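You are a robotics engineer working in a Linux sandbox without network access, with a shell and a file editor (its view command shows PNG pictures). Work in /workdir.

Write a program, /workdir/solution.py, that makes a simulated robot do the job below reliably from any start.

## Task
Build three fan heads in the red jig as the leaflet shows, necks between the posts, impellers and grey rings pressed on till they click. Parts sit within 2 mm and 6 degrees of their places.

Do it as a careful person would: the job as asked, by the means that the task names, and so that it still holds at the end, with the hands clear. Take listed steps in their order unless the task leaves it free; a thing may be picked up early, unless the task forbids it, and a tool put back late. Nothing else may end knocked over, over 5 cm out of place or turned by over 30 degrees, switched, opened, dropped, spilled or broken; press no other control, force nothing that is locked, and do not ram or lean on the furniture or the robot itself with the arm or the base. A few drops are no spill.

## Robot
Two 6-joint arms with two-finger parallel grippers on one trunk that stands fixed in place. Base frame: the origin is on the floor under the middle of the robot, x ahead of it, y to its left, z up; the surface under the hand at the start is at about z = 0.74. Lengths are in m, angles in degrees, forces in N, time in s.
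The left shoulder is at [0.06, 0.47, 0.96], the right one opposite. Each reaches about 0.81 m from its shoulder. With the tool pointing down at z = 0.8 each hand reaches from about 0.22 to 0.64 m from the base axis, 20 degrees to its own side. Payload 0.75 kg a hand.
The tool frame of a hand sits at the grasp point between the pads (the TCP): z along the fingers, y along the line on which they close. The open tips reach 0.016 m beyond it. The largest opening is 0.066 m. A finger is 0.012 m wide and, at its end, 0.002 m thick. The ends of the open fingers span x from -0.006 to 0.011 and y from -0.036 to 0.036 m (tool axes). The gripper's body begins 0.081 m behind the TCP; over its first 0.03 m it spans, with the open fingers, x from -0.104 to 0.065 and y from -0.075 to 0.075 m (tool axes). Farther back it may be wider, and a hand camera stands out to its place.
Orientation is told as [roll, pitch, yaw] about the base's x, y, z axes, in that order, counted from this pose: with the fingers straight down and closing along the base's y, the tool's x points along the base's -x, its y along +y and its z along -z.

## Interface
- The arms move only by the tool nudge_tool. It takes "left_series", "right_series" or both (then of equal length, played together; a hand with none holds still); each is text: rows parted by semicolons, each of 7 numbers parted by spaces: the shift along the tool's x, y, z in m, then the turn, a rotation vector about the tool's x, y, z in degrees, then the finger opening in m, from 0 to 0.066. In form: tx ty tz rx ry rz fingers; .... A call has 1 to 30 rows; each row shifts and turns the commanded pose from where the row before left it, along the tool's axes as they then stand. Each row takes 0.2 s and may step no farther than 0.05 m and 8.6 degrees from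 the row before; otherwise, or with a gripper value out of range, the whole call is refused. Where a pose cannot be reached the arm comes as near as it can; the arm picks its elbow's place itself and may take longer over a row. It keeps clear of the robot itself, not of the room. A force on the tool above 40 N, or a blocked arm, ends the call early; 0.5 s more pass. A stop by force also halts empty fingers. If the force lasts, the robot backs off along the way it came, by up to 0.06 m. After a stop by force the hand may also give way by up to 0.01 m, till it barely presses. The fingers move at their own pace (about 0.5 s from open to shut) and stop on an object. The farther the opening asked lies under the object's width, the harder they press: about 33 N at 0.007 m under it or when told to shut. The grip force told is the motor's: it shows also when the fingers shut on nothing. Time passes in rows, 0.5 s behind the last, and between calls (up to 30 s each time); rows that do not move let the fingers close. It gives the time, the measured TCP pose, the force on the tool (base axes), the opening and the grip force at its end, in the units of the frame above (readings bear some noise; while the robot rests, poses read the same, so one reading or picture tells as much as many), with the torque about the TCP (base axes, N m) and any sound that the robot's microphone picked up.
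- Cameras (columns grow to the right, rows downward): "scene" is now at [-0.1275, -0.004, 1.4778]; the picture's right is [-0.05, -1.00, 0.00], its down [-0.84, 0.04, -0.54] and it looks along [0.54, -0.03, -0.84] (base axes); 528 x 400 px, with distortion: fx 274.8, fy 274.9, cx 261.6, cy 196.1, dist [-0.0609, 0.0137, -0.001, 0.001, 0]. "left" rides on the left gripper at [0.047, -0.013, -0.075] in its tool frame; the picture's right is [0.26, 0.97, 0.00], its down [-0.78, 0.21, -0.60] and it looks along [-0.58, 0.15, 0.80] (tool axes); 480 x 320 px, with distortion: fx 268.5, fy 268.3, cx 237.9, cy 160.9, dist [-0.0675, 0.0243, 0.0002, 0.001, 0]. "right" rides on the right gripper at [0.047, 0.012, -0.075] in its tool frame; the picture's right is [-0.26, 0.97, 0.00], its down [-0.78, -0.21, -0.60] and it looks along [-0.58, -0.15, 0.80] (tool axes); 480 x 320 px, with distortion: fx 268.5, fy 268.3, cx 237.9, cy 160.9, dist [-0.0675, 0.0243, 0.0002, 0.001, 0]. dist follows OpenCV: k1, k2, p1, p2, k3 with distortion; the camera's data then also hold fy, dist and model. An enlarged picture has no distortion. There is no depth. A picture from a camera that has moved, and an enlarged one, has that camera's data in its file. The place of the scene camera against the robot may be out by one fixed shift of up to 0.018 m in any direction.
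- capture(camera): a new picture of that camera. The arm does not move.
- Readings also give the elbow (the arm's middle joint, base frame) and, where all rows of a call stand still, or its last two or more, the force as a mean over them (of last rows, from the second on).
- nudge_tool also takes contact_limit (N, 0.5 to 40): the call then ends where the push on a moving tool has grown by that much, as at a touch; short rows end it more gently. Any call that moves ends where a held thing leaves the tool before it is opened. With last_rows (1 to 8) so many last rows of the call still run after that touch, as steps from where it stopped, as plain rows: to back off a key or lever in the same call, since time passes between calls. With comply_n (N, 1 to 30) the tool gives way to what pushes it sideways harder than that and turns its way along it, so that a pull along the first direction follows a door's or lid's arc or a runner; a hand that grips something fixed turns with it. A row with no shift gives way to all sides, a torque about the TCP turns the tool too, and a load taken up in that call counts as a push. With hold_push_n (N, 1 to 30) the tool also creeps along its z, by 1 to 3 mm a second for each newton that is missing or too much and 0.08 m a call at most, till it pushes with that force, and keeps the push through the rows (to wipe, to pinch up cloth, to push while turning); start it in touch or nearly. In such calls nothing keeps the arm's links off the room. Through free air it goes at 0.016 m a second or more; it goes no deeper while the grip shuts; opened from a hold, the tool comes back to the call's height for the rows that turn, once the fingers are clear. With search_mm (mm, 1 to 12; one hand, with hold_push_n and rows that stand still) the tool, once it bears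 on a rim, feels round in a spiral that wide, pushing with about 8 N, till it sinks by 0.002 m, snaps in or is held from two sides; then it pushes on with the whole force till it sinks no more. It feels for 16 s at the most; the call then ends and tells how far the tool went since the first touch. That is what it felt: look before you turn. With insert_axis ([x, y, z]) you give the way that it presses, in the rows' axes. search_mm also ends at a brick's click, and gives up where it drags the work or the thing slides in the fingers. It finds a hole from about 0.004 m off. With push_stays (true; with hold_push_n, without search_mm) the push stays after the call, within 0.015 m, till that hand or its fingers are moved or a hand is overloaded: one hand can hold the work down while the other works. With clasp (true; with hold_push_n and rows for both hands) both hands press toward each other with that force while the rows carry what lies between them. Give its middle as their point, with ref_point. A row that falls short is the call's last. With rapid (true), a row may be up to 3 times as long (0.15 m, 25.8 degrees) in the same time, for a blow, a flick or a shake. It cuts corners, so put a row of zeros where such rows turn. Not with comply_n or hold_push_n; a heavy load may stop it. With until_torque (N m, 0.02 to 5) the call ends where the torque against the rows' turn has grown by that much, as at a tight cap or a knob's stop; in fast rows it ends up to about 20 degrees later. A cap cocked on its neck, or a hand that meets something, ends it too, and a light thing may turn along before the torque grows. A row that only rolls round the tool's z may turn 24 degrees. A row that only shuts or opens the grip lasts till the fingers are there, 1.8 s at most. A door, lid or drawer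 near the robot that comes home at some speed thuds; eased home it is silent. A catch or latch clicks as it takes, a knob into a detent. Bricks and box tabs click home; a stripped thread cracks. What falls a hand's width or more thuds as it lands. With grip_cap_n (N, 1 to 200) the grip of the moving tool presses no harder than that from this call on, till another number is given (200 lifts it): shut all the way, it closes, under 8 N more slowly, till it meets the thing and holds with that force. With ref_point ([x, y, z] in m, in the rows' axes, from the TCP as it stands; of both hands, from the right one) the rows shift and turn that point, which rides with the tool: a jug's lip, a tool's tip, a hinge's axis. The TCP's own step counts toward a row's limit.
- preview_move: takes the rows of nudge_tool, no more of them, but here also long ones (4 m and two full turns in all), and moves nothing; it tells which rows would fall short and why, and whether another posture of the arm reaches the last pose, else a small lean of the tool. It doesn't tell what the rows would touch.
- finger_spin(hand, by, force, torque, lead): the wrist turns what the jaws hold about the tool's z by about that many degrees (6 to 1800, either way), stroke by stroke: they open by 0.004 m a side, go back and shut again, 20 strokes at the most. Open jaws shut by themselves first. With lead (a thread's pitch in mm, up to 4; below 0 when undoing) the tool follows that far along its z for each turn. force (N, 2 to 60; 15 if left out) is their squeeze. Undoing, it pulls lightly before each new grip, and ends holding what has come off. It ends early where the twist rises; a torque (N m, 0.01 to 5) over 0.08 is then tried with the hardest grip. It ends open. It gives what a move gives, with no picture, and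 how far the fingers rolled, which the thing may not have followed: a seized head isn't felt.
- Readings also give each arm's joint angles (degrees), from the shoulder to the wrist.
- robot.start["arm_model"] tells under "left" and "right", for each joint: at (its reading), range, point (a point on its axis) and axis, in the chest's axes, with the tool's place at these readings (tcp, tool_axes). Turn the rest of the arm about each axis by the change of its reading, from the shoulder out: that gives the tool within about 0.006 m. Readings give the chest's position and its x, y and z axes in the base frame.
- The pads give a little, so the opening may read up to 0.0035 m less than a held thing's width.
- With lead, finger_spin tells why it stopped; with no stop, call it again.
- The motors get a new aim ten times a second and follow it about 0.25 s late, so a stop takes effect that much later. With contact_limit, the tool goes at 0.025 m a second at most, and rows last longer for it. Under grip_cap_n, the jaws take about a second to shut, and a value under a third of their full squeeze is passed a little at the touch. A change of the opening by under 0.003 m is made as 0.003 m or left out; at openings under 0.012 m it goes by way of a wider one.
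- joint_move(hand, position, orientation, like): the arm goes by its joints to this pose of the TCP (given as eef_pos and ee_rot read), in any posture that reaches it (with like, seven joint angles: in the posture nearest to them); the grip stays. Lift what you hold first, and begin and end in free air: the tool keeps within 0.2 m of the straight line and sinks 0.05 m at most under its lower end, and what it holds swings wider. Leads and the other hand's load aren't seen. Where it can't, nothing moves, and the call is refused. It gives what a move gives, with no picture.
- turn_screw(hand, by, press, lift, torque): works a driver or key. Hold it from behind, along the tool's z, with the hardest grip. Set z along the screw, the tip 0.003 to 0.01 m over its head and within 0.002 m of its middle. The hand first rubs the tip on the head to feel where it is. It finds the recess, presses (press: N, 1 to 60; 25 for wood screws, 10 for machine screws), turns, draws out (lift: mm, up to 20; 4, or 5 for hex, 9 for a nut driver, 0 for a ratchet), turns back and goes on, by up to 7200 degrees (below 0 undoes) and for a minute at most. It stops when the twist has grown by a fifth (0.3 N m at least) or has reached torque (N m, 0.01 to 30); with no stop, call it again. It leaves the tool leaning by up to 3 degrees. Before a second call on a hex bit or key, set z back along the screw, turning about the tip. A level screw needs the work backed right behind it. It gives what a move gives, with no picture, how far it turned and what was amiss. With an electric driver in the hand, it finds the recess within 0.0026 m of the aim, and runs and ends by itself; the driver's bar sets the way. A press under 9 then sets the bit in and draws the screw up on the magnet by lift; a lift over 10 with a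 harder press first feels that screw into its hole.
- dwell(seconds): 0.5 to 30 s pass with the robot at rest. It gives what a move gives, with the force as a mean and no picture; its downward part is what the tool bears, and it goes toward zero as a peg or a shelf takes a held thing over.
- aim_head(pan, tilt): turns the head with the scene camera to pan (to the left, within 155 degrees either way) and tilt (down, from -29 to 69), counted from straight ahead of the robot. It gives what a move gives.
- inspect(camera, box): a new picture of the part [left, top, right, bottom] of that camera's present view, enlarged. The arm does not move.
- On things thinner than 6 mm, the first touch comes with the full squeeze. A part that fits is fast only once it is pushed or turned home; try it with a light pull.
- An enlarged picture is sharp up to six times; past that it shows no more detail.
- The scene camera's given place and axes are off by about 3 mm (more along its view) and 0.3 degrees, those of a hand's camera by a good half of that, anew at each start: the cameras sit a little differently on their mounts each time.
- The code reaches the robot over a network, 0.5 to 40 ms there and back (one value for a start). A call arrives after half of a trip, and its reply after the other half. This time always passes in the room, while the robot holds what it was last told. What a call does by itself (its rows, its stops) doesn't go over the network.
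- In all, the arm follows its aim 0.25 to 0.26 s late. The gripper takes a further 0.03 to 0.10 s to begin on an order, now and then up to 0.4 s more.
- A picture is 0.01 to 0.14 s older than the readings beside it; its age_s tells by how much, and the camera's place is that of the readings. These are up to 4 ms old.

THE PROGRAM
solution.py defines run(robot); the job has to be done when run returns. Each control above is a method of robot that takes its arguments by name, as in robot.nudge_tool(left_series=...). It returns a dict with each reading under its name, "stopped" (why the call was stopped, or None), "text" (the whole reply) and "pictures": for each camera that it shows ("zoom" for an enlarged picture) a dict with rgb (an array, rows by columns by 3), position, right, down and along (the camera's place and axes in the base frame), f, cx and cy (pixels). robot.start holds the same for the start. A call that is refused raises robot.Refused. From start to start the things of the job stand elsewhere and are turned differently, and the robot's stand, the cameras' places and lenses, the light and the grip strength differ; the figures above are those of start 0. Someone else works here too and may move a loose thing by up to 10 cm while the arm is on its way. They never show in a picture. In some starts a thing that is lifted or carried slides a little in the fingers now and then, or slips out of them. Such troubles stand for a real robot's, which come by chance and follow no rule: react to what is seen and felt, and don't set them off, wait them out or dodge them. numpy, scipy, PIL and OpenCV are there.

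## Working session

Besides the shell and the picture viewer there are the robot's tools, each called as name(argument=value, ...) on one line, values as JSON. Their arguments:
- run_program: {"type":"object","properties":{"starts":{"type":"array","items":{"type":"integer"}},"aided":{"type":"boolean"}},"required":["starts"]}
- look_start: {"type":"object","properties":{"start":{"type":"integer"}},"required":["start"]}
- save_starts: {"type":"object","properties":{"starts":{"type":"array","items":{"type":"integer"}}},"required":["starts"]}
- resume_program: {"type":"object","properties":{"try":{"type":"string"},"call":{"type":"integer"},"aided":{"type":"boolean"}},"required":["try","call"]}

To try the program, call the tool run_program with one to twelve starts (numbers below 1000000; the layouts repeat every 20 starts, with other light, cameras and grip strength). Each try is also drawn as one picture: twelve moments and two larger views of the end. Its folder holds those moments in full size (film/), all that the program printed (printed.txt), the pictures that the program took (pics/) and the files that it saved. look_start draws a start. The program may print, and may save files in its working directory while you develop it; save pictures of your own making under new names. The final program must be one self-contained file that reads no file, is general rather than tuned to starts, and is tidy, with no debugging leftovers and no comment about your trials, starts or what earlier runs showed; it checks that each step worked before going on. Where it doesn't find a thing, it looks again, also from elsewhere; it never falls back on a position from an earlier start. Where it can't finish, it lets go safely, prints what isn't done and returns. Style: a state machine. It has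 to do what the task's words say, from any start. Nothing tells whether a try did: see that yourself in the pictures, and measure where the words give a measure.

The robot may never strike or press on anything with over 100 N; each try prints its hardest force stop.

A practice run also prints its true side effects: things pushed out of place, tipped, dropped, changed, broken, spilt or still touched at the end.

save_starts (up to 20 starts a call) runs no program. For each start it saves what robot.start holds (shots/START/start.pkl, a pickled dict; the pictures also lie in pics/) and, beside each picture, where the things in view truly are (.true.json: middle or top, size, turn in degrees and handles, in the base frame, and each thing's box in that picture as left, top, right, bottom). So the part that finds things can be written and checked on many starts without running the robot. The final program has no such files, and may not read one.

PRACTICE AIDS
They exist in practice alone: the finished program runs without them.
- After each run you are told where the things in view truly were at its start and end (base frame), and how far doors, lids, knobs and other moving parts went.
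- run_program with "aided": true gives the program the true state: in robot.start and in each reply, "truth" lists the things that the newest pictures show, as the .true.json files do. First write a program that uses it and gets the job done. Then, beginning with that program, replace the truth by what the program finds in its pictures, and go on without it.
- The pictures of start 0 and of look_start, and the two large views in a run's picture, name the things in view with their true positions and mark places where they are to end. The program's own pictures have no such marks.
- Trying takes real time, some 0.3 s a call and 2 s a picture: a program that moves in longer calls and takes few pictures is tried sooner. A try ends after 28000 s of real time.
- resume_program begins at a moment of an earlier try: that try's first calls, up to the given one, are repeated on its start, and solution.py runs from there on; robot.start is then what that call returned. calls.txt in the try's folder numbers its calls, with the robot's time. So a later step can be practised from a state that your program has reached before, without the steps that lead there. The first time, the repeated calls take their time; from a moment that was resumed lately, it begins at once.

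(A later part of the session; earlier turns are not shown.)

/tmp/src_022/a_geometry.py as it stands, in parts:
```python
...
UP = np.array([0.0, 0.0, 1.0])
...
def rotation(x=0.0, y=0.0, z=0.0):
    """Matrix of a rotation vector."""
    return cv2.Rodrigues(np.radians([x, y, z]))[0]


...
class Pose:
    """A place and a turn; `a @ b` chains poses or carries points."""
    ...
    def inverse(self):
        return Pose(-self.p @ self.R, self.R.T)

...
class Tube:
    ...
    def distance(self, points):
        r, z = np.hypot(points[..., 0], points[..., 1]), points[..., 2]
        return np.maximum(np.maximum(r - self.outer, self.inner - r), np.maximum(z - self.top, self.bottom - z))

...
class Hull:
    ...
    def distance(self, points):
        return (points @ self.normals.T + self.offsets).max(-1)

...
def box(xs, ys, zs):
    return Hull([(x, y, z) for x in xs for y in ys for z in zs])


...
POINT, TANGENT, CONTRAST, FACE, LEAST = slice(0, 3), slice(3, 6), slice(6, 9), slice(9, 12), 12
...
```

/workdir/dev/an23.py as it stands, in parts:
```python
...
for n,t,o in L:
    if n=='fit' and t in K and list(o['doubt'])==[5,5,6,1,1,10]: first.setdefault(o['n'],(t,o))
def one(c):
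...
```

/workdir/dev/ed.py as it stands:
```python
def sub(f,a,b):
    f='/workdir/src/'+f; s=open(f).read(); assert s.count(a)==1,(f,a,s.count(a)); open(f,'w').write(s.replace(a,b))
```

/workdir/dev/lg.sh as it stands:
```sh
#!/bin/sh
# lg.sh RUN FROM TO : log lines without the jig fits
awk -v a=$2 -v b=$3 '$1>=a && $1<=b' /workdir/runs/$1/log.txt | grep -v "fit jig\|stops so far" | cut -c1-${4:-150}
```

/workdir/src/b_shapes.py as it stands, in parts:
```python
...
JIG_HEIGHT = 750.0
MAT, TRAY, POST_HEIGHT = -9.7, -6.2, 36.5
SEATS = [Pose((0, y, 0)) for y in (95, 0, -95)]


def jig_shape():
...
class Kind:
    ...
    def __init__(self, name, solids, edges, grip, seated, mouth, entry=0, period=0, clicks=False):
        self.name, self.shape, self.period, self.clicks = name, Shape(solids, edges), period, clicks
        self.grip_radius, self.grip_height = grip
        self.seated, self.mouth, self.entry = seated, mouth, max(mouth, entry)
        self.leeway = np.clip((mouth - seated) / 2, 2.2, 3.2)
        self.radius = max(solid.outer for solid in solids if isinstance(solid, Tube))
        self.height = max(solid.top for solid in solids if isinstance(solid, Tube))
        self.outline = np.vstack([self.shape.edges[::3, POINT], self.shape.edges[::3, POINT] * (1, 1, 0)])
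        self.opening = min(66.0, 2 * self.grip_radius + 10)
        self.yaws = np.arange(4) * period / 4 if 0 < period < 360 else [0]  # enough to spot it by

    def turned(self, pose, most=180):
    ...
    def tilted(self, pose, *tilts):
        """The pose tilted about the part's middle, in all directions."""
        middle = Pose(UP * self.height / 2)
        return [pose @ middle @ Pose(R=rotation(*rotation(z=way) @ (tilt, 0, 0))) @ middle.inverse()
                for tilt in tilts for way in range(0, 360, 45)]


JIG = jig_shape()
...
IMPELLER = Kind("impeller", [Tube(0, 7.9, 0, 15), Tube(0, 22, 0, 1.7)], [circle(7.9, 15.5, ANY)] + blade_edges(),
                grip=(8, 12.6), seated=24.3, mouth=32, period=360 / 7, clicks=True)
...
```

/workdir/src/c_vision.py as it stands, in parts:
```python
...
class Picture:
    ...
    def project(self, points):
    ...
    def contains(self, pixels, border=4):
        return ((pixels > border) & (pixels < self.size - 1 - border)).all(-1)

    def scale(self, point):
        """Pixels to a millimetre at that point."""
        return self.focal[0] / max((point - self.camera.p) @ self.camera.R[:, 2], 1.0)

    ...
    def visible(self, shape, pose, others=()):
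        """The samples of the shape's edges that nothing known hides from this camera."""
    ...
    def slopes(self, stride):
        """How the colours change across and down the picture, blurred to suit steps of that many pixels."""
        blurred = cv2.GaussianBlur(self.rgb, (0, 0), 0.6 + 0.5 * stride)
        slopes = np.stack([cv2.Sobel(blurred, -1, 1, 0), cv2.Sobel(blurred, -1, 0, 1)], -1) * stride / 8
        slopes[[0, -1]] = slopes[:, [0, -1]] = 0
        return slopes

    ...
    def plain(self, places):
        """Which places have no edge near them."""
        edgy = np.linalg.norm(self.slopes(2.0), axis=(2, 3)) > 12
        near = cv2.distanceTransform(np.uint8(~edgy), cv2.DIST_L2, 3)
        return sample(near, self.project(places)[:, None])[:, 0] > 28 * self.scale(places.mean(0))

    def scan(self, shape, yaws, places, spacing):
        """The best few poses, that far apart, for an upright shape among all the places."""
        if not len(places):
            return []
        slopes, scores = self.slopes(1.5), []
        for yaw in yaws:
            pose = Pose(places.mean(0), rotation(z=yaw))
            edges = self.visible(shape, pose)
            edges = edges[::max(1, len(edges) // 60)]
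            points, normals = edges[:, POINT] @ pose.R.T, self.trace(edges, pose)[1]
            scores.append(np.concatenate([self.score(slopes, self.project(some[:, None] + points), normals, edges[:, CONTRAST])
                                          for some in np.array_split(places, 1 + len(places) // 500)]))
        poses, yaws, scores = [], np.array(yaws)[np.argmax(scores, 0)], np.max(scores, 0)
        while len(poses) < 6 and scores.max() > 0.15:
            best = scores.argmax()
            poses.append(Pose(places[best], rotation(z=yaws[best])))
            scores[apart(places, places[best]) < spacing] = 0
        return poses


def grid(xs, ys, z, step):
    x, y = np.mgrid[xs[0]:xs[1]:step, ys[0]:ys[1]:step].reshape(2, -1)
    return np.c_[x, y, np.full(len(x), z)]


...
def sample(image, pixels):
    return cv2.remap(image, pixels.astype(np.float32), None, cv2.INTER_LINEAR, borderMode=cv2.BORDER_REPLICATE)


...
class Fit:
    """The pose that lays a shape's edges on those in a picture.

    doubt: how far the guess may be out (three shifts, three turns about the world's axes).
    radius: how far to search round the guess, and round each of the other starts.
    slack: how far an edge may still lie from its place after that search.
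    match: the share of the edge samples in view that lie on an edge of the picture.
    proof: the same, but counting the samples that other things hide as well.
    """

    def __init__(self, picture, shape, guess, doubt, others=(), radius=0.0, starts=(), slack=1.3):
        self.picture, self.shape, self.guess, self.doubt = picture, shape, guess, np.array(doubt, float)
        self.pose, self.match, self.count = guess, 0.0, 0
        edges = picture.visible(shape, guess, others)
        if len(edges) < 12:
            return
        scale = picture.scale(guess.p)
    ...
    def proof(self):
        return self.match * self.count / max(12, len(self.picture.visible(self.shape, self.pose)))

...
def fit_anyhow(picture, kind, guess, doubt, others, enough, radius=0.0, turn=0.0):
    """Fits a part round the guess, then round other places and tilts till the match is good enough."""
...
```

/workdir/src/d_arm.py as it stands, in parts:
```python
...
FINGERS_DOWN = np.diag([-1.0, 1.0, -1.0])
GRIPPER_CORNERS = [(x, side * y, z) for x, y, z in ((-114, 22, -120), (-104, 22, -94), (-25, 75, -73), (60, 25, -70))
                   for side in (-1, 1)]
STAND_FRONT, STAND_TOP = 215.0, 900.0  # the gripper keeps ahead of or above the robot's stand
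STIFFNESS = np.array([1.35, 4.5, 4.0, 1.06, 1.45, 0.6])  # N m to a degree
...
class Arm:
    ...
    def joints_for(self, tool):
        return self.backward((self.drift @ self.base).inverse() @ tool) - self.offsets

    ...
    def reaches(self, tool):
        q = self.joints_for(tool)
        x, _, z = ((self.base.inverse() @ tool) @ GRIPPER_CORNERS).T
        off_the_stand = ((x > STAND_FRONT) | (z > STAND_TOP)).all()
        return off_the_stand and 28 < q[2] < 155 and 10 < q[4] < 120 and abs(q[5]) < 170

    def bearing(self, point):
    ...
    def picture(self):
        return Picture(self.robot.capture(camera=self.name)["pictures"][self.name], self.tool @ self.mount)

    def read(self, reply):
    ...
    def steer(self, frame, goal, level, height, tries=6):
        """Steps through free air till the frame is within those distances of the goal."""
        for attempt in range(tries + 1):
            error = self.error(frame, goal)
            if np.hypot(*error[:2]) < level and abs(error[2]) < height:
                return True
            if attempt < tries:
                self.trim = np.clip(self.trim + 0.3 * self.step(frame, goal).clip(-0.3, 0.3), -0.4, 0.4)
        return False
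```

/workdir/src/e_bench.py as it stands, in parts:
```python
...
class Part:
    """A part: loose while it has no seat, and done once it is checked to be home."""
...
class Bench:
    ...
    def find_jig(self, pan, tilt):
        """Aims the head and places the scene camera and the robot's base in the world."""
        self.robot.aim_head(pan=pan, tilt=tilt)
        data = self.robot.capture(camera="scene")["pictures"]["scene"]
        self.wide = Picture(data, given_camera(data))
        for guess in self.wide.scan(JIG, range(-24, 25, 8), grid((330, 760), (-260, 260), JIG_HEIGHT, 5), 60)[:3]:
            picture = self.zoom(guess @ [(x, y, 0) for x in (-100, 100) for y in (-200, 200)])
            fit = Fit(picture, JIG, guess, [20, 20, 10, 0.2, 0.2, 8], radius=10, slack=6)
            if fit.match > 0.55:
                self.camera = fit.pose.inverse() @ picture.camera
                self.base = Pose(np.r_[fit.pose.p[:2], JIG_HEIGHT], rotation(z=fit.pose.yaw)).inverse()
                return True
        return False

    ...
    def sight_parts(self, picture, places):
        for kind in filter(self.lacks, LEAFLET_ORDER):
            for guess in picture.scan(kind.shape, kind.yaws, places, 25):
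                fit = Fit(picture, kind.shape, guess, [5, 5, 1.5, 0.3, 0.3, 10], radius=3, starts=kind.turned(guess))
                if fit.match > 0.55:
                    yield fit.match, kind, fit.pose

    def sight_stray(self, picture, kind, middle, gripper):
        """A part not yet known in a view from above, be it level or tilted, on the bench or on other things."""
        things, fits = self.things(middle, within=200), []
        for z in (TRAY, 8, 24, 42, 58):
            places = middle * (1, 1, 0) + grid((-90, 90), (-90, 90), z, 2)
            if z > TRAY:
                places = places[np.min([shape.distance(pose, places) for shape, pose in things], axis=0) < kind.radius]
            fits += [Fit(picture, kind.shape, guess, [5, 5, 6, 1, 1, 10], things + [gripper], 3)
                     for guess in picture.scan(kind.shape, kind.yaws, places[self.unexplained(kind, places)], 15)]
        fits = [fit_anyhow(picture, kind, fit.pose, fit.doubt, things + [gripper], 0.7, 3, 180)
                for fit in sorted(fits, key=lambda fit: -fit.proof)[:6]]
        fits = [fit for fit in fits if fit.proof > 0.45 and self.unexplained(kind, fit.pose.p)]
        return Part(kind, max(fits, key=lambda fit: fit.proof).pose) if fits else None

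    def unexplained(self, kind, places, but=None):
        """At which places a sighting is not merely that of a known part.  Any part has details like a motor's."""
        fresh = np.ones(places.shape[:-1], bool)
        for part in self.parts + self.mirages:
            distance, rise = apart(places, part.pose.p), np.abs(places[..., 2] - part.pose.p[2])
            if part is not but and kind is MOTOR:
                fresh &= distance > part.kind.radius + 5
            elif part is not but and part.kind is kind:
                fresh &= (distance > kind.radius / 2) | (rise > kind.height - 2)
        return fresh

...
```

View /tmp/a.png

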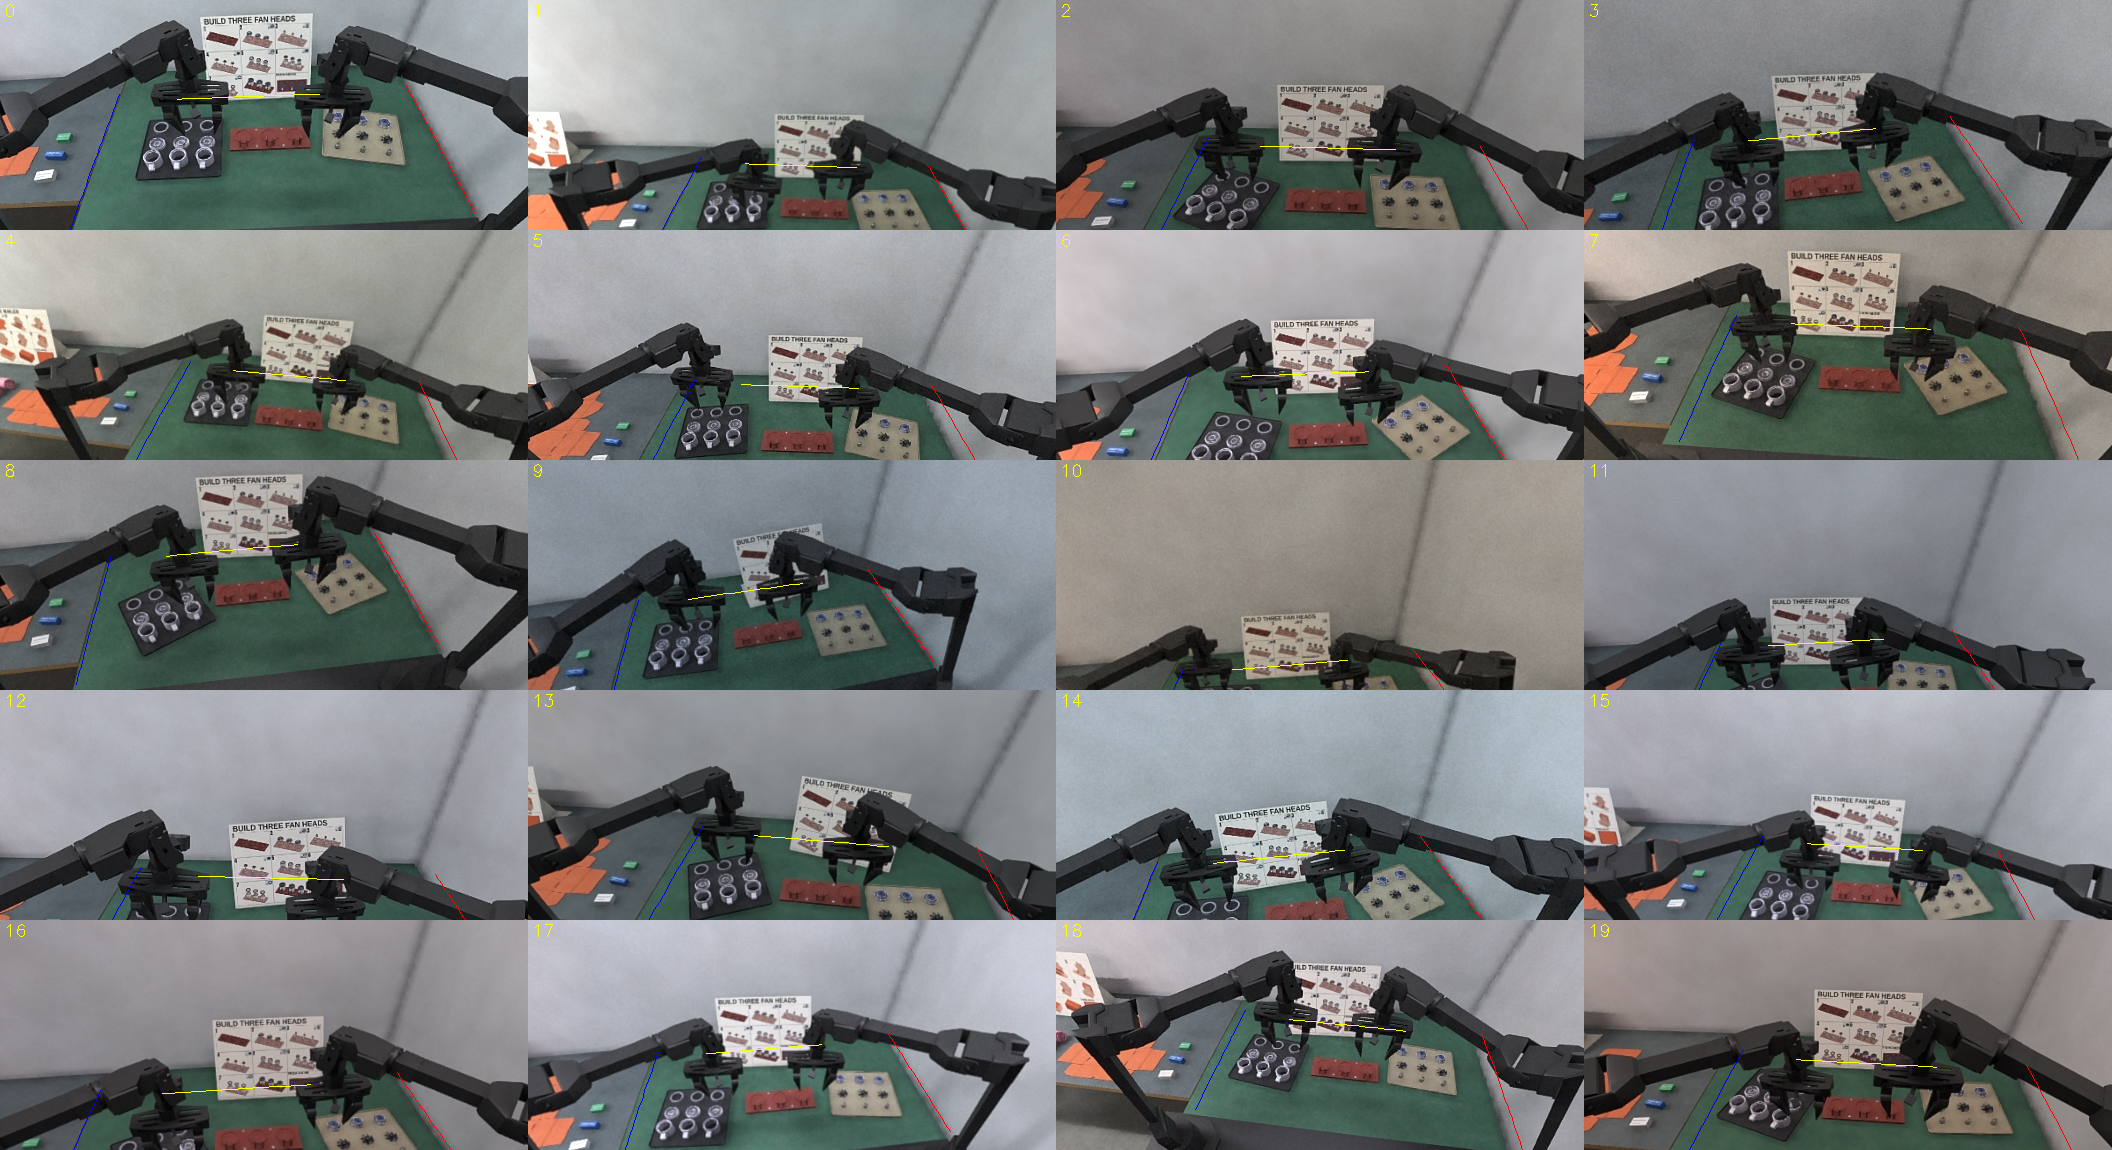

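```bash
cd /workdir; cat dev/calls.py; python3 dev/calls.py 023_start46 755 785 | cut -c1-170; sh dev/lg.sh 023_start46 772 790 | grep -v "fit " | cut -c1-170; sh dev/lg.sh 023_start46 1055 1085 | grep -v "fit " | cut -c1-170
```

```text
"""calls.py RUN FROM TO"""
import pickle,sys,numpy as np
np.set_printoptions(linewidth=200,suppress=True,precision=1)
for n,t,o in pickle.load(open('/workdir/runs/'+sys.argv[1]+'/log.pkl','rb')):
    if n in('nudge_tool','joint_move') and int(sys.argv[2])<=o['n']<=int(sys.argv[3]):
        h=t.get('hand') or ('left' if 'left_series' in t else 'right')
        print(o['n'],h[0],np.array(o[h+'_eef_pos'])*1000,o[h+'_ee_rot'],'w%.1f'%(1000*o[h+'_width']),'f',o[h+'_wrist_force'],np.delete(o[h+'_joint angles'],2),t.get(h+'_series','').count(';')+1)
755 r [489.5  29.1 819.8] [-1.4, 28.4, -115.2] w14.4 f [-4.1, -4.2, 2.9] [ 46.3  55.6  50.8  13.7  47.6 154.1] 25
757 r [490.2  27.1 806.4] [-1.0, 27.9, -114.5] w14.4 f [-9.6, -9.7, 0.7] [ 46.1  56.9  50.8  13.6  46.9 153.2] 1
758 r [494.2  31.2 817.8] [-0.9, 28.5, -113.9] w14.4 f [-6.1, -4.2, 1.6] [ 46.   57.2  48.1  13.8  48.8 152.9] 1
759 r [493.8  31.6 817.5] [-1.0, 28.7, -113.4] w14.4 f [2.5, 4.5, 1.7] [ 45.9  57.2  48.2  14.3  48.7 152. ] 1
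760 r [491.6  29.1 815.4] [-1.3, 27.7, -113.0] w14.4 f [-5.3, -6.6, 2.1] [ 45.9  57.3  48.2  14.4  49.7 151.6] 1
761 r [492.1  29.4 815.5] [-1.2, 27.9, -112.9] w14.4 f [-1.7, -2.2, 1.0] [ 45.9  57.3  48.2  14.4  49.5 151.5] 1
762 r [491.9  29.8 815.4] [-1.0, 28.0, -112.3] w14.4 f [-1.3, -0.4, 1.5] [ 45.9  57.3  48.2  14.6  49.5 150.8] 1
764 r [492.3  30.1 815.5] [-1.0, 28.1, -112.3] w14.4 f [5.5, 4.8, 1.2] [ 45.9  57.3  48.2  14.6  49.3 150.8] 1
765 r [492.3  30.1 815.4] [-1.0, 28.1, -112.3] w14.4 f [-1.4, -0.8, 1.3] [ 45.9  57.3  48.2  14.6  49.3 150.8] 1
766 r [492.3  30.  815.3] [-1.0, 28.1, -112.3] w14.4 f [-1.7, -1.1, 0.8] [ 45.8  57.3  48.2  14.6  49.3 150.8] 1
767 r [492.2  30.6 815.6] [-0.8, 28.3, -111.8] w14.4 f [5.3, 5.6, 1.4] [ 45.8  57.3  48.2  14.8  49.2 150.2] 1
768 r [492.4  29.9 813.7] [-1.0, 28.3, -112.1] w14.4 f [5.3, 6.6, 1.6] [ 45.8  57.3  48.6  15.   48.8 150.1] 1
769 r [493.3  28.9 813.4] [-0.6, 28.2, -111.9] w14.4 f [3.1, 2.5, 0.0] [ 45.7  57.3  48.6  14.7  48.8 150.2] 1
770 r [493.   29.1 816.1] [-0.7, 28.0, -111.7] w14.4 f [-2.5, -4.0, -4.8] [ 45.7  57.3  48.1  14.6  49.6 150.2] 2
772 r [491.7  28.6 814.2] [-1.0, 27.9, -111.9] w14.4 f [8.0, 7.1, 0.1] [ 45.7  57.3  48.4  14.8  49.5 150.2] 1
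773 r [491.6  28.6 813.8] [-1.1, 27.9, -112.0] w14.4 f [6.6, 8.1, 1.1] [ 45.7  57.3  48.5  14.9  49.4 150.2] 1
774 r [491.5  28.5 813.7] [-1.1, 27.9, -112.0] w14.4 f [7.5, 7.9, -0.1] [ 45.7  57.3  48.5  14.9  49.4 150.2] 1
775 r [491.3  28.6 813.7] [-1.1, 27.8, -112.0] w14.4 f [6.7, 7.0, -0.1] [ 45.7  57.3  48.5  14.9  49.4 150.2] 1
776 r [491.3  28.6 813.7] [-1.1, 27.8, -112.0] w14.4 f [0.1, 0.1, -0.1] [ 45.7  57.3  48.5  14.9  49.4 150.2] 1
777 r [491.   28.2 813. ] [-1.2, 27.8, -112.0] w14.4 f [7.7, 9.2, -0.9] [ 45.7  57.3  48.6  14.9  49.4 150.1] 1
779 r [490.3  26.9 803.9] [-1.2, 27.5, -111.9] w14.4 f [1.1, 1.8, 2.2] [ 45.7  57.9  49.1  15.   48.7 149.8] 2
781 r [491.1  28.2 800.1] [-1.3, 27.9, -112.4] w14.4 f [-2.3, -3.0, 5.7] [ 45.7  58.2  49.4  15.4  47.7 149.8] 2
783 r [491.4  27.9 799.7] [-1.8, 27.9, -112.7] w14.4 f [-7.0, -6.0, 13.5] [ 45.6  58.4  49.1  15.8  47.9 149.8] 2
784 r [491.4  27.9 799.6] [-1.8, 27.7, -111.9] w14.4 f [-6.4, -6.7, 16.6] [ 45.5  58.8  48.3  16.   48.8 148.9] 2
 778  1358     watch True slide [-0.   0.   0.  -0.   0.2  0.3] at [ 0.6  0.2 13.9 -0.8  0.9  3.2] f [ 7.7  9.2 -0.9]
 778  1358 LOWER [-0.6 -0.2 -6.2  0.8 -0.9 -3.2]
 779  1359     push 2 f [1.1 1.8 2.2]
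 780  1359     watch True slide [ 0.  -0.1  0.  -0.3 -0.3 -0.3] at [-0.3 -1.1  4.6 -1.4  0.8  3. ] f [1.1 1.8 2.2]
 781  1360     push 2 f [-2.3 -3.   5.7]
 782  1360     watch True slide [ 0.  -0.  -0.  -0.2 -0.2  0.1] at [ 0.1  0.1  1.1 -1.1  0.6  2.7] f [-2.3 -3.   5.7]
 782  1360 PRESS
 783  1361     push 9 f [-7.  -6.  13.5]
 784  1362     push 12 f [-6.4 -6.7 16.6]
 785  1362     watch True slide [ 0.1  0.1  0.1  0.4 -0.4  0.1] at [ 0.2 -0.1  0.6 -0.8  0.6  3.4] f [-6.4 -6.7 16.6]
 786  1363   !! nudge_tool None ['heard: snap']
 786  1363     push 15 f [ 1.3  2.6 18.1]
 787  1364     push 1 f [1.1 1.4 6.8]
 787  1364 RELEASE
 790  1367 VERIFY
1056  1819     watch True slide [ 0.4  0.3 -0.  -0.2 -0.2  1.5]
1056  1819 TRANSPORT
1057  1824 ALIGN
1058  1824     watch True slide [ 0.2  0.1 -0.   0.2 -0.4 -0.1] at [ 2.5 -0.3 50.9  0.1 -0.6 -0.2] f [-4.   5.9  1.2]
1065  1829     watch True slide [ 0.1  0.   0.  -0.  -0.2  0. ] at [ 1.4 -1.7 36.   0.5  0.1 -1.2] f [ 5.9 -7.8  1.9]
1072  1834 ### SETBACK the arm does not settle
1072  1834 ALIGN
1073  1834     watch True slide [ 0.1  0.   0.   0.1 -0.2  0.1] at [ 0.6  1.4 34.7  0.9  0.5 -1.6] f [-0.9  0.3 -5.5]
1078  1837     watch True slide [ 0.1  0.   0.   0.  -0.1 -0. ] at [ 0.   0.1 35.2  0.6  0.3 -2. ] f [-9.2 11.5 -2.2]
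1078  1837 LOWER [ -0.   -0.1 -30.2  -0.6  -0.3   2. ]
1079  1838     push 2 f [ 2.1 -2.3  3. ]
1080  1838     watch True slide [-0.1 -0.1 -0.  -0.2  0.2 -0.1] at [-1.   1.9 25.7  0.7  0.7 -1.7] f [ 2.1 -2.3  3. ]
1081  1839     push 2 f [ 2.3 -3.4  4. ]
1082  1839     watch True slide [ 0.2  0.   0.  -0.  -0.4 -0.1] at [-0.5  2.2 15.3  0.7  0.  -1.5] f [ 2.3 -3.4  4. ]
1083  1840     push 2 f [-0.7  0.7  3. ]
1084  1840     watch True slide [ 0.  -0.1  0.  -0.1 -0.1 -0.1] at [-2.  -0.5  6.1  0.2  0.3 -1.1] f [-0.7  0.7  3. ]
1085  1841     push 2 f [ 2.6 -3.9  6.5]
```

```bash
cd /workdir; cat > /tmp/e.py <<'E'
exec(open('/workdir/dev/ed.py').read())
sub('d_arm.py',".clip(-0.3, 0.3), -0.4, 0.4)",".clip(-0.3, 0.3), -0.8, 0.8)")
sub('d_arm.py','''GRIPPER_CORNERS = [(x, side * y, z) for x, y, z in ((-114, 22, -120), (-104, 22, -94), (-25, 75, -73), (60, 25, -70))
                   for side in (-1, 1)]
''','''GRIPPER_CORNERS = [(x, side * y, z) for side in (-1, 1) for x, y, z in (
    (-114, 22, -120), (-104, 22, -94), (-25, 75, -73), (60, 25, -70), (0, 36, 16), (50, 40, -200), (-50, 40, -200))]
''')
sub('d_arm.py','''        q = self.joints_for(tool)
        x, _, z = ((self.base.inverse() @ tool) @ GRIPPER_CORNERS).T
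        off_the_stand = ((x > STAND_FRONT) | (z > STAND_TOP)).all()
        return off_the_stand and 28 < q[2] < 155 and 10 < q[4] < 120 and abs(q[5]) < 170
''','''        """Whether the arm can take that pose, clear of its stand and of the room."""
        q = self.joints_for(tool)
        if not (28 < q[2] < 155 and 10 < q[4] < 120 and abs(q[5]) < 170):
            return False
        corners = tool @ GRIPPER_CORNERS
        x, _, z = (self.base.inverse() @ corners).T
        return ((x > STAND_FRONT) | (z > STAND_TOP)).all() and all(solid.distance(corners).min() > 22 for solid in ROOM)
''')
sub('b_shapes.py','''SEATS = [Pose((0, y, 0)) for y in (95, 0, -95)]
''','''SEATS = [Pose((0, y, 0)) for y in (95, 0, -95)]
ROOM = [box((-900, 900), (-900, -640), (MAT, 900)), box((230, 900), (-220, 220), (MAT, 300))]  # side wall, leaflet
''')
# scan with any turns
sub('c_vision.py','''    def scan(self, shape, yaws, places, spacing):
        """The best few poses, that far apart, for an upright shape among all the places."""''','''    def scan(self, shape, turns, places, spacing):
        """The best few poses, that far apart, for a shape among all the turns and places."""''')
sub('c_vision.py','''        for yaw in yaws:
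            pose = Pose(places.mean(0), rotation(z=yaw))
''','''        for turn in turns:
            pose = Pose(places.mean(0), turn)
''')
sub('c_vision.py',"poses, yaws, scores = [], np.array(yaws)[np.argmax(scores, 0)], np.max(scores, 0)","poses, turns, scores = [], np.array(turns)[np.argmax(scores, 0)], np.max(scores, 0)")
sub('c_vision.py',"poses.append(Pose(places[best], rotation(z=yaws[best])))","poses.append(Pose(places[best], turns[best]))")
sub('b_shapes.py',"        self.yaws = np.arange(4) * period / 4 if 0 < period < 360 else [0]  # enough to spot it by\n",
"""        self.upright = [rotation(z=yaw) for yaw in (np.arange(4) * period / 4 if 0 < period < 360 else [0])]
        self.aslant = [pose.R for turn in self.upright for pose in self.tilted(Pose(R=turn), 26)]
""")
sub('e_bench.py',"        for guess in self.wide.scan(JIG, range(-24, 25, 8), grid((330, 760), (-260, 260), JIG_HEIGHT, 5), 60)[:3]:","        turns = [rotation(z=yaw) for yaw in range(-24, 25, 8)]\n        for guess in self.wide.scan(JIG, turns, grid((330, 760), (-260, 260), JIG_HEIGHT, 5), 60)[:3]:")
sub('e_bench.py',"picture.scan(kind.shape, kind.yaws, places, 25)","picture.scan(kind.shape, kind.upright, places, 25)")
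s=open('/workdir/src/e_bench.py').read()
a,b=s.index('    def sight_stray'),s.index('    def unexplained')
s=s[:a]+'''    def sight_stray(self, picture, kind, middle, gripper):
        """A part not yet known in a view from above, be it level or aslant, on the bench or on other things."""
        things, fits = self.things(middle, within=200), []
        for z in (TRAY, 8, 24, 42, 58):
            places = middle * (1, 1, 0) + grid((-90, 90), (-90, 90), z, 2)
            if z > 10:
                places = places[np.min([shape.distance(pose, places) for shape, pose in things], axis=0) < kind.radius]
            places = places[self.unexplained(kind, places) & ~picture.plain(places)]
            turns = kind.upright + kind.aslant * (z > TRAY)
            fits += [Fit(picture, kind.shape, guess, [5, 5, 6, 6, 6, 10], things + [gripper], 3, slack=2.5)
                     for guess in picture.scan(kind.shape, turns, places, 15)]
        fits = [fit_anyhow(picture, kind, fit.pose, fit.doubt, things + [gripper], 0.7, 3, 180)
                for fit in sorted(fits, key=lambda fit: -fit.proof)[:6]]
        fits = [fit for fit in fits if fit.proof > 0.45 and self.unexplained(kind, fit.pose.p)]
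        return Part(kind, max(fits, key=lambda fit: fit.proof).pose) if fits else None

'''+s[b:]
open('/workdir/src/e_bench.py','w').write(s)
sub('c_vision.py','''        return sample(near, self.project(places)[:, None])[:, 0] > 28 * self.scale(places.mean(0))''','''        u, v = np.clip(self.project(places).astype(int), 0, self.size - 1).T
        return near[v, u] > 28 * self.scale(self.camera.p * (1, 1, 0) if not len(places) else places.mean(0))''')
E
python3 /tmp/e.py; python3 - <<'E'
exec(open('/workdir/dev/ed.py').read())
sub('c_vision.py','''        u, v = np.clip(self.project(places).astype(int), 0, self.size - 1).T
        return near[v, u] > 28 * self.scale(self.camera.p * (1, 1, 0) if not len(places) else places.mean(0))''','''        return sample(near, self.project(places)[:, None])[:, 0] > 28 * self.scale(places.mean(0))''')
sub('e_bench.py','''            if z > 10:
                places = places[np.min([shape.distance(pose, places) for shape, pose in things], axis=0) < kind.radius]
            places = places[self.unexplained(kind, places) & ~picture.plain(places)]
''','''            borne = np.min([shape.distance(pose, places) for shape, pose in things], axis=0) < kind.radius
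            places = places[(borne | (z < 10)) & self.unexplained(kind, places) & ~picture.plain(places)]
''')
s=open('/workdir/dev/an23.py').read()
s=s.replace("list(o['doubt'])==[5,5,6,1,1,10]","list(o['doubt']) in([5,5,6,1,1,10],[5,5,6,6,6,10])")
open('/workdir/dev/an23.py','w').write(s)
E
export OMP_NUM_THREADS=1; time python3 dev/an23.py runs/023_start46
```

```text
76 rear grille [-44.2 243.8  -6.2] tilt 2 yaw 0 proof 0.73 5s
143 rear grille [-150.8   61.6   -7.4] tilt 2 yaw -5 proof 0.74 4s
210 rear grille [-150.9  -19.3  -10.4] tilt 1 yaw -1 proof 0.74 4s
277 motor [ -98.7 -309.8   -6.1] tilt 2 yaw -1 proof 0.89 2s
364 motor [  -7.3 -144.8   14.2] tilt 20 yaw -1 proof 0.47 3s
380 motor none 4s
451 motor none 3s
522 motor none 4s
613 impeller [ 1.7 -6.6 14.9] tilt 26 yaw 14 proof 0.53 13s
621 impeller [  0.6 -94.4  18.5] tilt 8 yaw 13 proof 0.50 13s
623 impeller [-0.6 88.9 14.1] tilt 27 yaw -4 proof 0.54 13s
641 impeller [  8.9 -93.3  20.9] tilt 21 yaw 30 proof 0.53 6s
649 impeller [  7.9 -91.4  18.4] tilt 24 yaw -2 proof 0.51 6s
657 impeller [  9.1 -93.1  13.9] tilt 31 yaw 34 proof 0.54 6s
695 impeller [-32.6  74.3  56.6] tilt 26 yaw 11 proof 0.51 8s
697 impeller [ -48.3 -115.4   27.8] tilt 30 yaw 33 proof 0.67 4s
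727 impeller none 8s
737 impeller [ -5.9 120.    8.6] tilt 29 yaw -13 proof 0.49 10s
824 impeller [  13.7 -307.8   -5.9] tilt 2 yaw 2 proof 0.84 6s
832 impeller [  29.6 -261.4   23. ] tilt 24 yaw 37 proof 0.58 7s
840 impeller [  31.1 -262.5   25.6] tilt 22 yaw 6 proof 0.54 8s
842 impeller [  20.7 -280.9   26.4] tilt 31 yaw -3 proof 0.53 9s
846 impeller [   5.8 -259.5   24.5] tilt 29 yaw -4 proof 0.46 7s
848 impeller [  16.9 -318.5   10.4] tilt 19 yaw 23 proof 0.56 7s
872 impeller [ -17.6 -120.    47.1] tilt 29 yaw 32 proof 0.51 8s
949 barrel [-75.2 233.7  -1.5] tilt 9 yaw 9 proof 0.51 21s
1039 barrel [-105.4  360.9   -5.4] tilt 6 yaw -13 proof 0.81 2s
1133 circuit board carrier [  28.  -248.    -4.9] tilt 1 yaw 8 proof 0.89 1s
1193 circuit board carrier [  51.9 -231.7    1.1] tilt 1 yaw -2 proof 0.59 1s
1251 grey ring [ 32.5 237.2  -5.7] tilt 6 yaw 1 proof 0.90 4s
1318 grey ring [ 26.5 160.7   0.7] tilt 1 yaw 1 proof 0.90 5s/workdir/src/c_vision.py:75: RuntimeWarning: Mean of empty slice.
  return (response / (np.abs(response) + 10)).mean(1)
numpy/_core/_methods.py:136: RuntimeWarning: invalid value encountered in divide
  ret = um.true_divide(

real	1m46.285s
user	3m21.451s
sys	0m4.309s
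```

```bash
cd /workdir; cat > /tmp/e.py <<'E'
exec(open('/workdir/dev/ed.py').read())
sub('c_vision.py','''    def scan(self, shape''','''    def dark(self, points):
        return sample(cv2.GaussianBlur(self.rgb.max(2), (0, 0), 3), self.project(points)[:, None])[:, 0] < 105

    def scan(self, shape''')
sub('e_bench.py','''            places = places[(borne | (z < 10)) & self.unexplained(kind, places) & ~picture.plain(places)]
''','''            likely = (borne | (z < 10)) & self.unexplained(kind, places) & ~picture.plain(places)
            likely &= picture.contains(picture.project(places), 0.7 * kind.radius * picture.scale(places[0]))
            places = places[likely & (picture.dark(places + 10 * UP) | (kind is not IMPELLER))]
''')
sub('c_vision.py',"return (response / (np.abs(response) + 10)).mean(1)","return (response / (np.abs(response) + 10)).sum(1) / max(12, len(normals))")
E
python3 /tmp/e.py; export OMP_NUM_THREADS=1; time python3 dev/an23.py runs/023_start46 613,621,623,641,649,657,695,697,727,737,824,832,840,848,872,949,1193,1251
```

```text
613 impeller [  -2.  -100.7   28.2] tilt 41 yaw 36 proof 0.48 8s
621 impeller [   6.  -106.6    8.8] tilt 27 yaw 25 proof 0.48 9s
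623 impeller [-13.1  12.5  63.3] tilt 30 yaw 3 proof 0.59 6s
641 impeller [  19.7 -121.2   28.7] tilt 29 yaw 13 proof 0.43 4s
649 impeller [  30.6 -108.5   23.6] tilt 46 yaw 40 proof 0.51 5s
657 impeller [  31.4 -105.7   20.2] tilt 42 yaw 44 proof 0.54 6s
695 impeller [-36.8  78.1  21.3] tilt 55 yaw 19 proof 0.50 7s
697 impeller [ -39.5 -117.8    6.6] tilt 24 yaw 44 proof 0.51 4s
727 impeller [  34.  -268.9   20.9] tilt 25 yaw 28 proof 0.50 4s
737 impeller [-36.8 106.7  27.6] tilt 27 yaw 40 proof 0.46 7s
824 impeller [  13.7 -307.8   -5.9] tilt 2 yaw 2 proof 0.84 3s
832 impeller none 4s
840 impeller [  43.7 -265.2    3.9] tilt 28 yaw 16 proof 0.44 3s
848 impeller [  73.8 -340.8    8.9] tilt 34 yaw 14 proof 0.55 4s
872 impeller [ -17.4 -123.1   11.6] tilt 30 yaw 38 proof 0.72 5s
949 barrel [-75.2 233.7  -1.5] tilt 9 yaw 9 proof 0.51 19s
1193 circuit board carrier [  51.9 -231.7    1.1] tilt 1 yaw -2 proof 0.59 1s
1251 grey ring [ 32.5 237.2  -5.7] tilt 6 yaw 1 proof 0.90 3s
real	1m0.863s
user	1m42.370s
sys	0m1.642s
```

View /tmp/a.png

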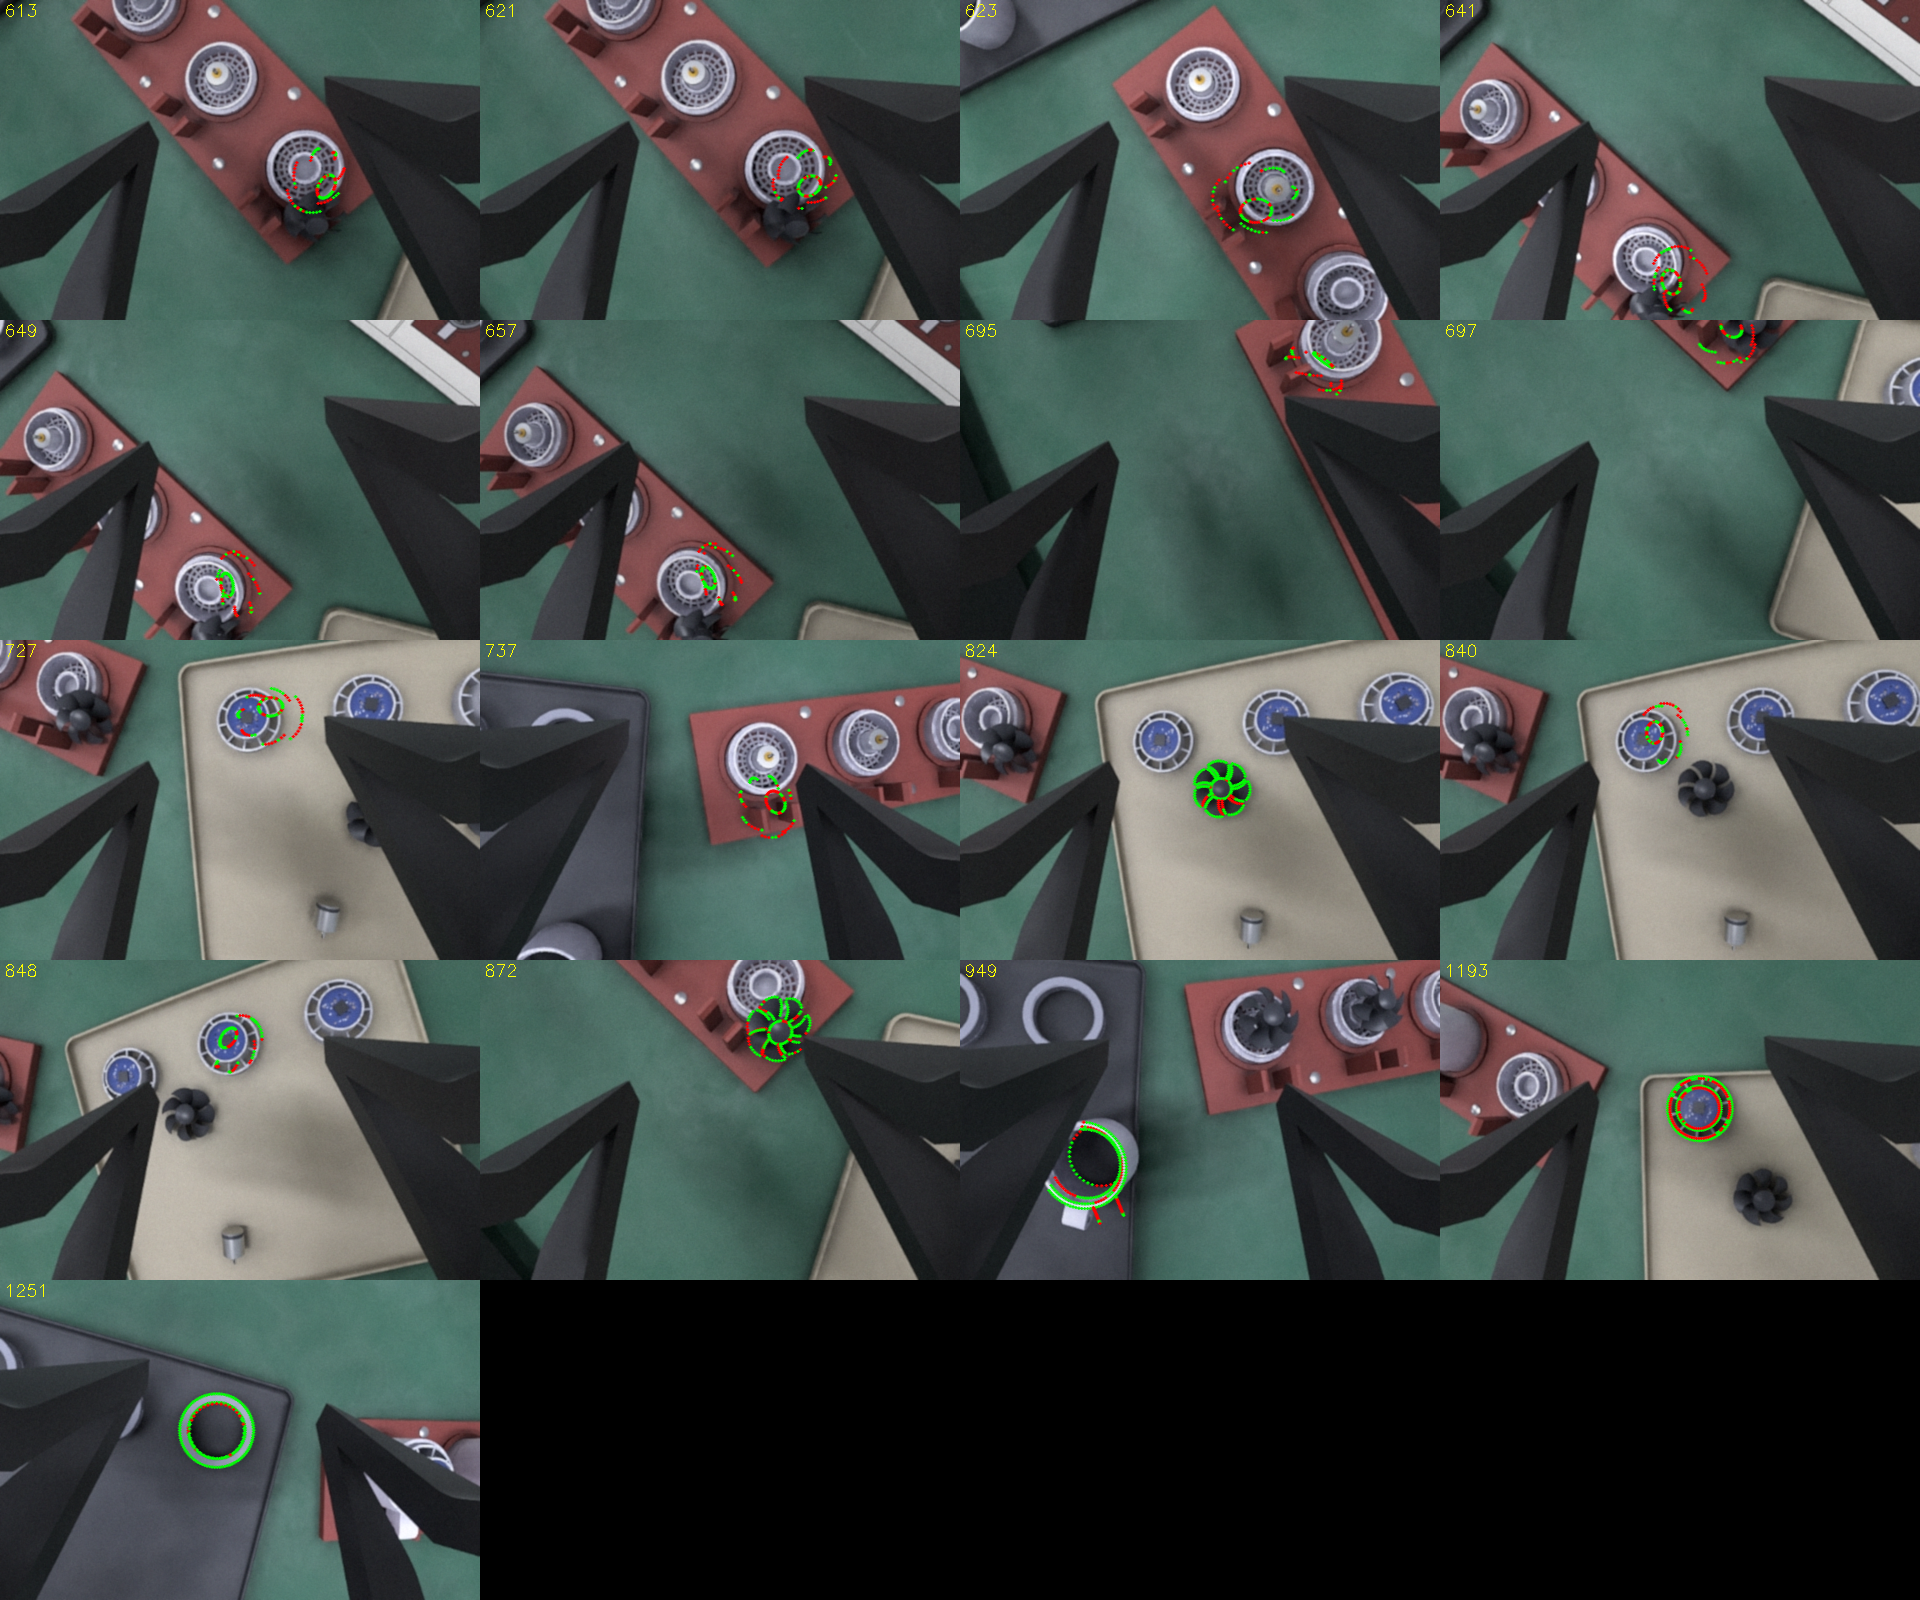

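```bash
cd /workdir; cat > /tmp/e.py <<'E'
exec(open('/workdir/dev/ed.py').read())
sub('c_vision.py','''    def dark(self, points):
        return sample(cv2.GaussianBlur(self.rgb.max(2), (0, 0), 3), self.project(points)[:, None])[:, 0] < 105

''','')
sub('e_bench.py','''            likely = (borne | (z < 10)) & self.unexplained(kind, places) & ~picture.plain(places)
            likely &= picture.contains(picture.project(places), 0.7 * kind.radius * picture.scale(places[0]))
            places = places[likely & (picture.dark(places + 10 * UP) | (kind is not IMPELLER))]
''','''            seen = picture.contains(picture.project(places), 20) & ~picture.plain(places)
            places = places[seen & (borne | (z < 10)) & self.unexplained(kind, places)]
''')
sub('e_bench.py',"grid((-90, 90), (-90, 90), z, 2)","grid((-120, 120), (-120, 120), z, 2)")
sub('e_bench.py',"self.things(middle, within=200), []","self.things(middle, within=220), []")
sub('c_vision.py','''        return self.match * self.count / max(12, len(self.picture.visible(self.shape, self.pose)))''',
'''        from_above = (self.shape.edges[:, FACE] @ UP > self.shape.edges[:, LEAST]).sum()
        return self.match * min(1.0, self.count / from_above)''')
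sub('c_vision.py',"    proof: the same, but counting the samples that other things hide as well.\n","    proof: the same, but less so if fewer samples are in view than from straight above.\n")
sub('c_vision.py','''        for turn in turns:
            pose = Pose(places.mean(0), turn)
            edges = self.visible(shape, pose)
            edges = edges[::max(1, len(edges) // 60)]
''','''        for turn in turns:
            pose = Pose(places.mean(0), turn)
            edges = self.visible(shape, pose)
            counts.append([len(edges)])
            edges = edges[::max(1, len(edges) // 60)]
''')
sub('c_vision.py',"slopes, scores = self.slopes(1.5), []","slopes, scores, counts = self.slopes(1.5), [], []")
sub('c_vision.py',"        poses, turns, scores = [],","        scores = np.multiply(scores, counts) / max(1, np.max(counts))\n        poses, turns, scores = [],")
E
python3 /tmp/e.py; export OMP_NUM_THREADS=1; time python3 dev/an23.py runs/023_start46;  python3 dev/an23.py runs/022_start48 360,846,1367,1535,620,664,1247,1285,1384,1724,624,1130
```

```text
76 rear grille [-44.2 243.8  -6.2] tilt 2 yaw 0 proof 0.73 7s
143 rear grille [-150.8   61.6   -7.4] tilt 2 yaw -5 proof 0.74 5s
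210 rear grille [-150.9  -19.3  -10.4] tilt 1 yaw -1 proof 0.74 4s
277 motor [ -98.7 -309.8   -6.1] tilt 2 yaw -1 proof 0.77 3s
364 motor [  -7.3 -144.8   14.2] tilt 20 yaw -1 proof 0.48 4s
380 motor none 4s
451 motor none 4s
522 motor none 4s
613 impeller [-0.3 -3.1 16.8] tilt 4 yaw 1 proof 0.47 17s
621 impeller [  0.6 -94.4  18.5] tilt 8 yaw 13 proof 0.50 15s
623 impeller [ 0.2 92.7 17.2] tilt 4 yaw -7 proof 0.52 15s
641 impeller none 11s
649 impeller none 12s
657 impeller none 12s
695 impeller none 12s
697 impeller none 8s
727 impeller none 12s
737 impeller [-0.4 97.7 17.2] tilt 2 yaw 61 proof 0.49 15s
824 impeller [  13.7 -307.8   -5.9] tilt 2 yaw 2 proof 0.84 11s
832 impeller none 11s
840 impeller none 10s
842 impeller none 12s
846 impeller none 11s
848 impeller none 11s
872 impeller [ -17.4 -123.1   11.7] tilt 30 yaw 38 proof 0.71 11s
949 barrel [-75.2 233.7  -1.5] tilt 9 yaw 9 proof 0.47 19s
1039 barrel [-105.4  360.9   -5.4] tilt 6 yaw -13 proof 0.81 3s
1133 circuit board carrier [  28.  -248.    -4.9] tilt 1 yaw 8 proof 0.89 2s
1193 circuit board carrier [  51.9 -231.7    1.1] tilt 1 yaw -2 proof 0.59 2s
1251 grey ring [ 32.5 237.2  -5.7] tilt 6 yaw 1 proof 0.90 5s
1318 grey ring [ 26.5 160.7   0.7] tilt 1 yaw 1 proof 0.90 6s
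360 barrel none 8s
846 barrel [-38.3 417.6   1.8] tilt 14 yaw 10 proof 0.45 6s
1367 barrel [-39.5 418.7   1.2] tilt 13 yaw 59 proof 0.78 5s
1535 barrel [-39.2 418.3   1.1] tilt 14 yaw 59 proof 0.76 7s
620 motor [-42.2 -16.4  14.7] tilt 28 yaw 5 proof 0.46 4s
664 motor [  4.  -38.5  36. ] tilt 31 yaw -0 proof 0.49 4s
1247 impeller [ 0.  -0.8 19.4] tilt 5 yaw 31 proof 0.50 19s
1285 impeller [ 1.   0.3 18. ] tilt 1 yaw 37 proof 0.58 18s
1384 motor [-32.7 -70.3  47.6] tilt 25 yaw 5 proof 0.49 4s
1724 grey ring [ 33.7 211.9  -2.3] tilt 9 yaw 0 proof 0.77 6s
624 barrel none 7s
1130 barrel none 10s
real	2m27.449s
user	4m34.185s
sys	0m3.867s
```

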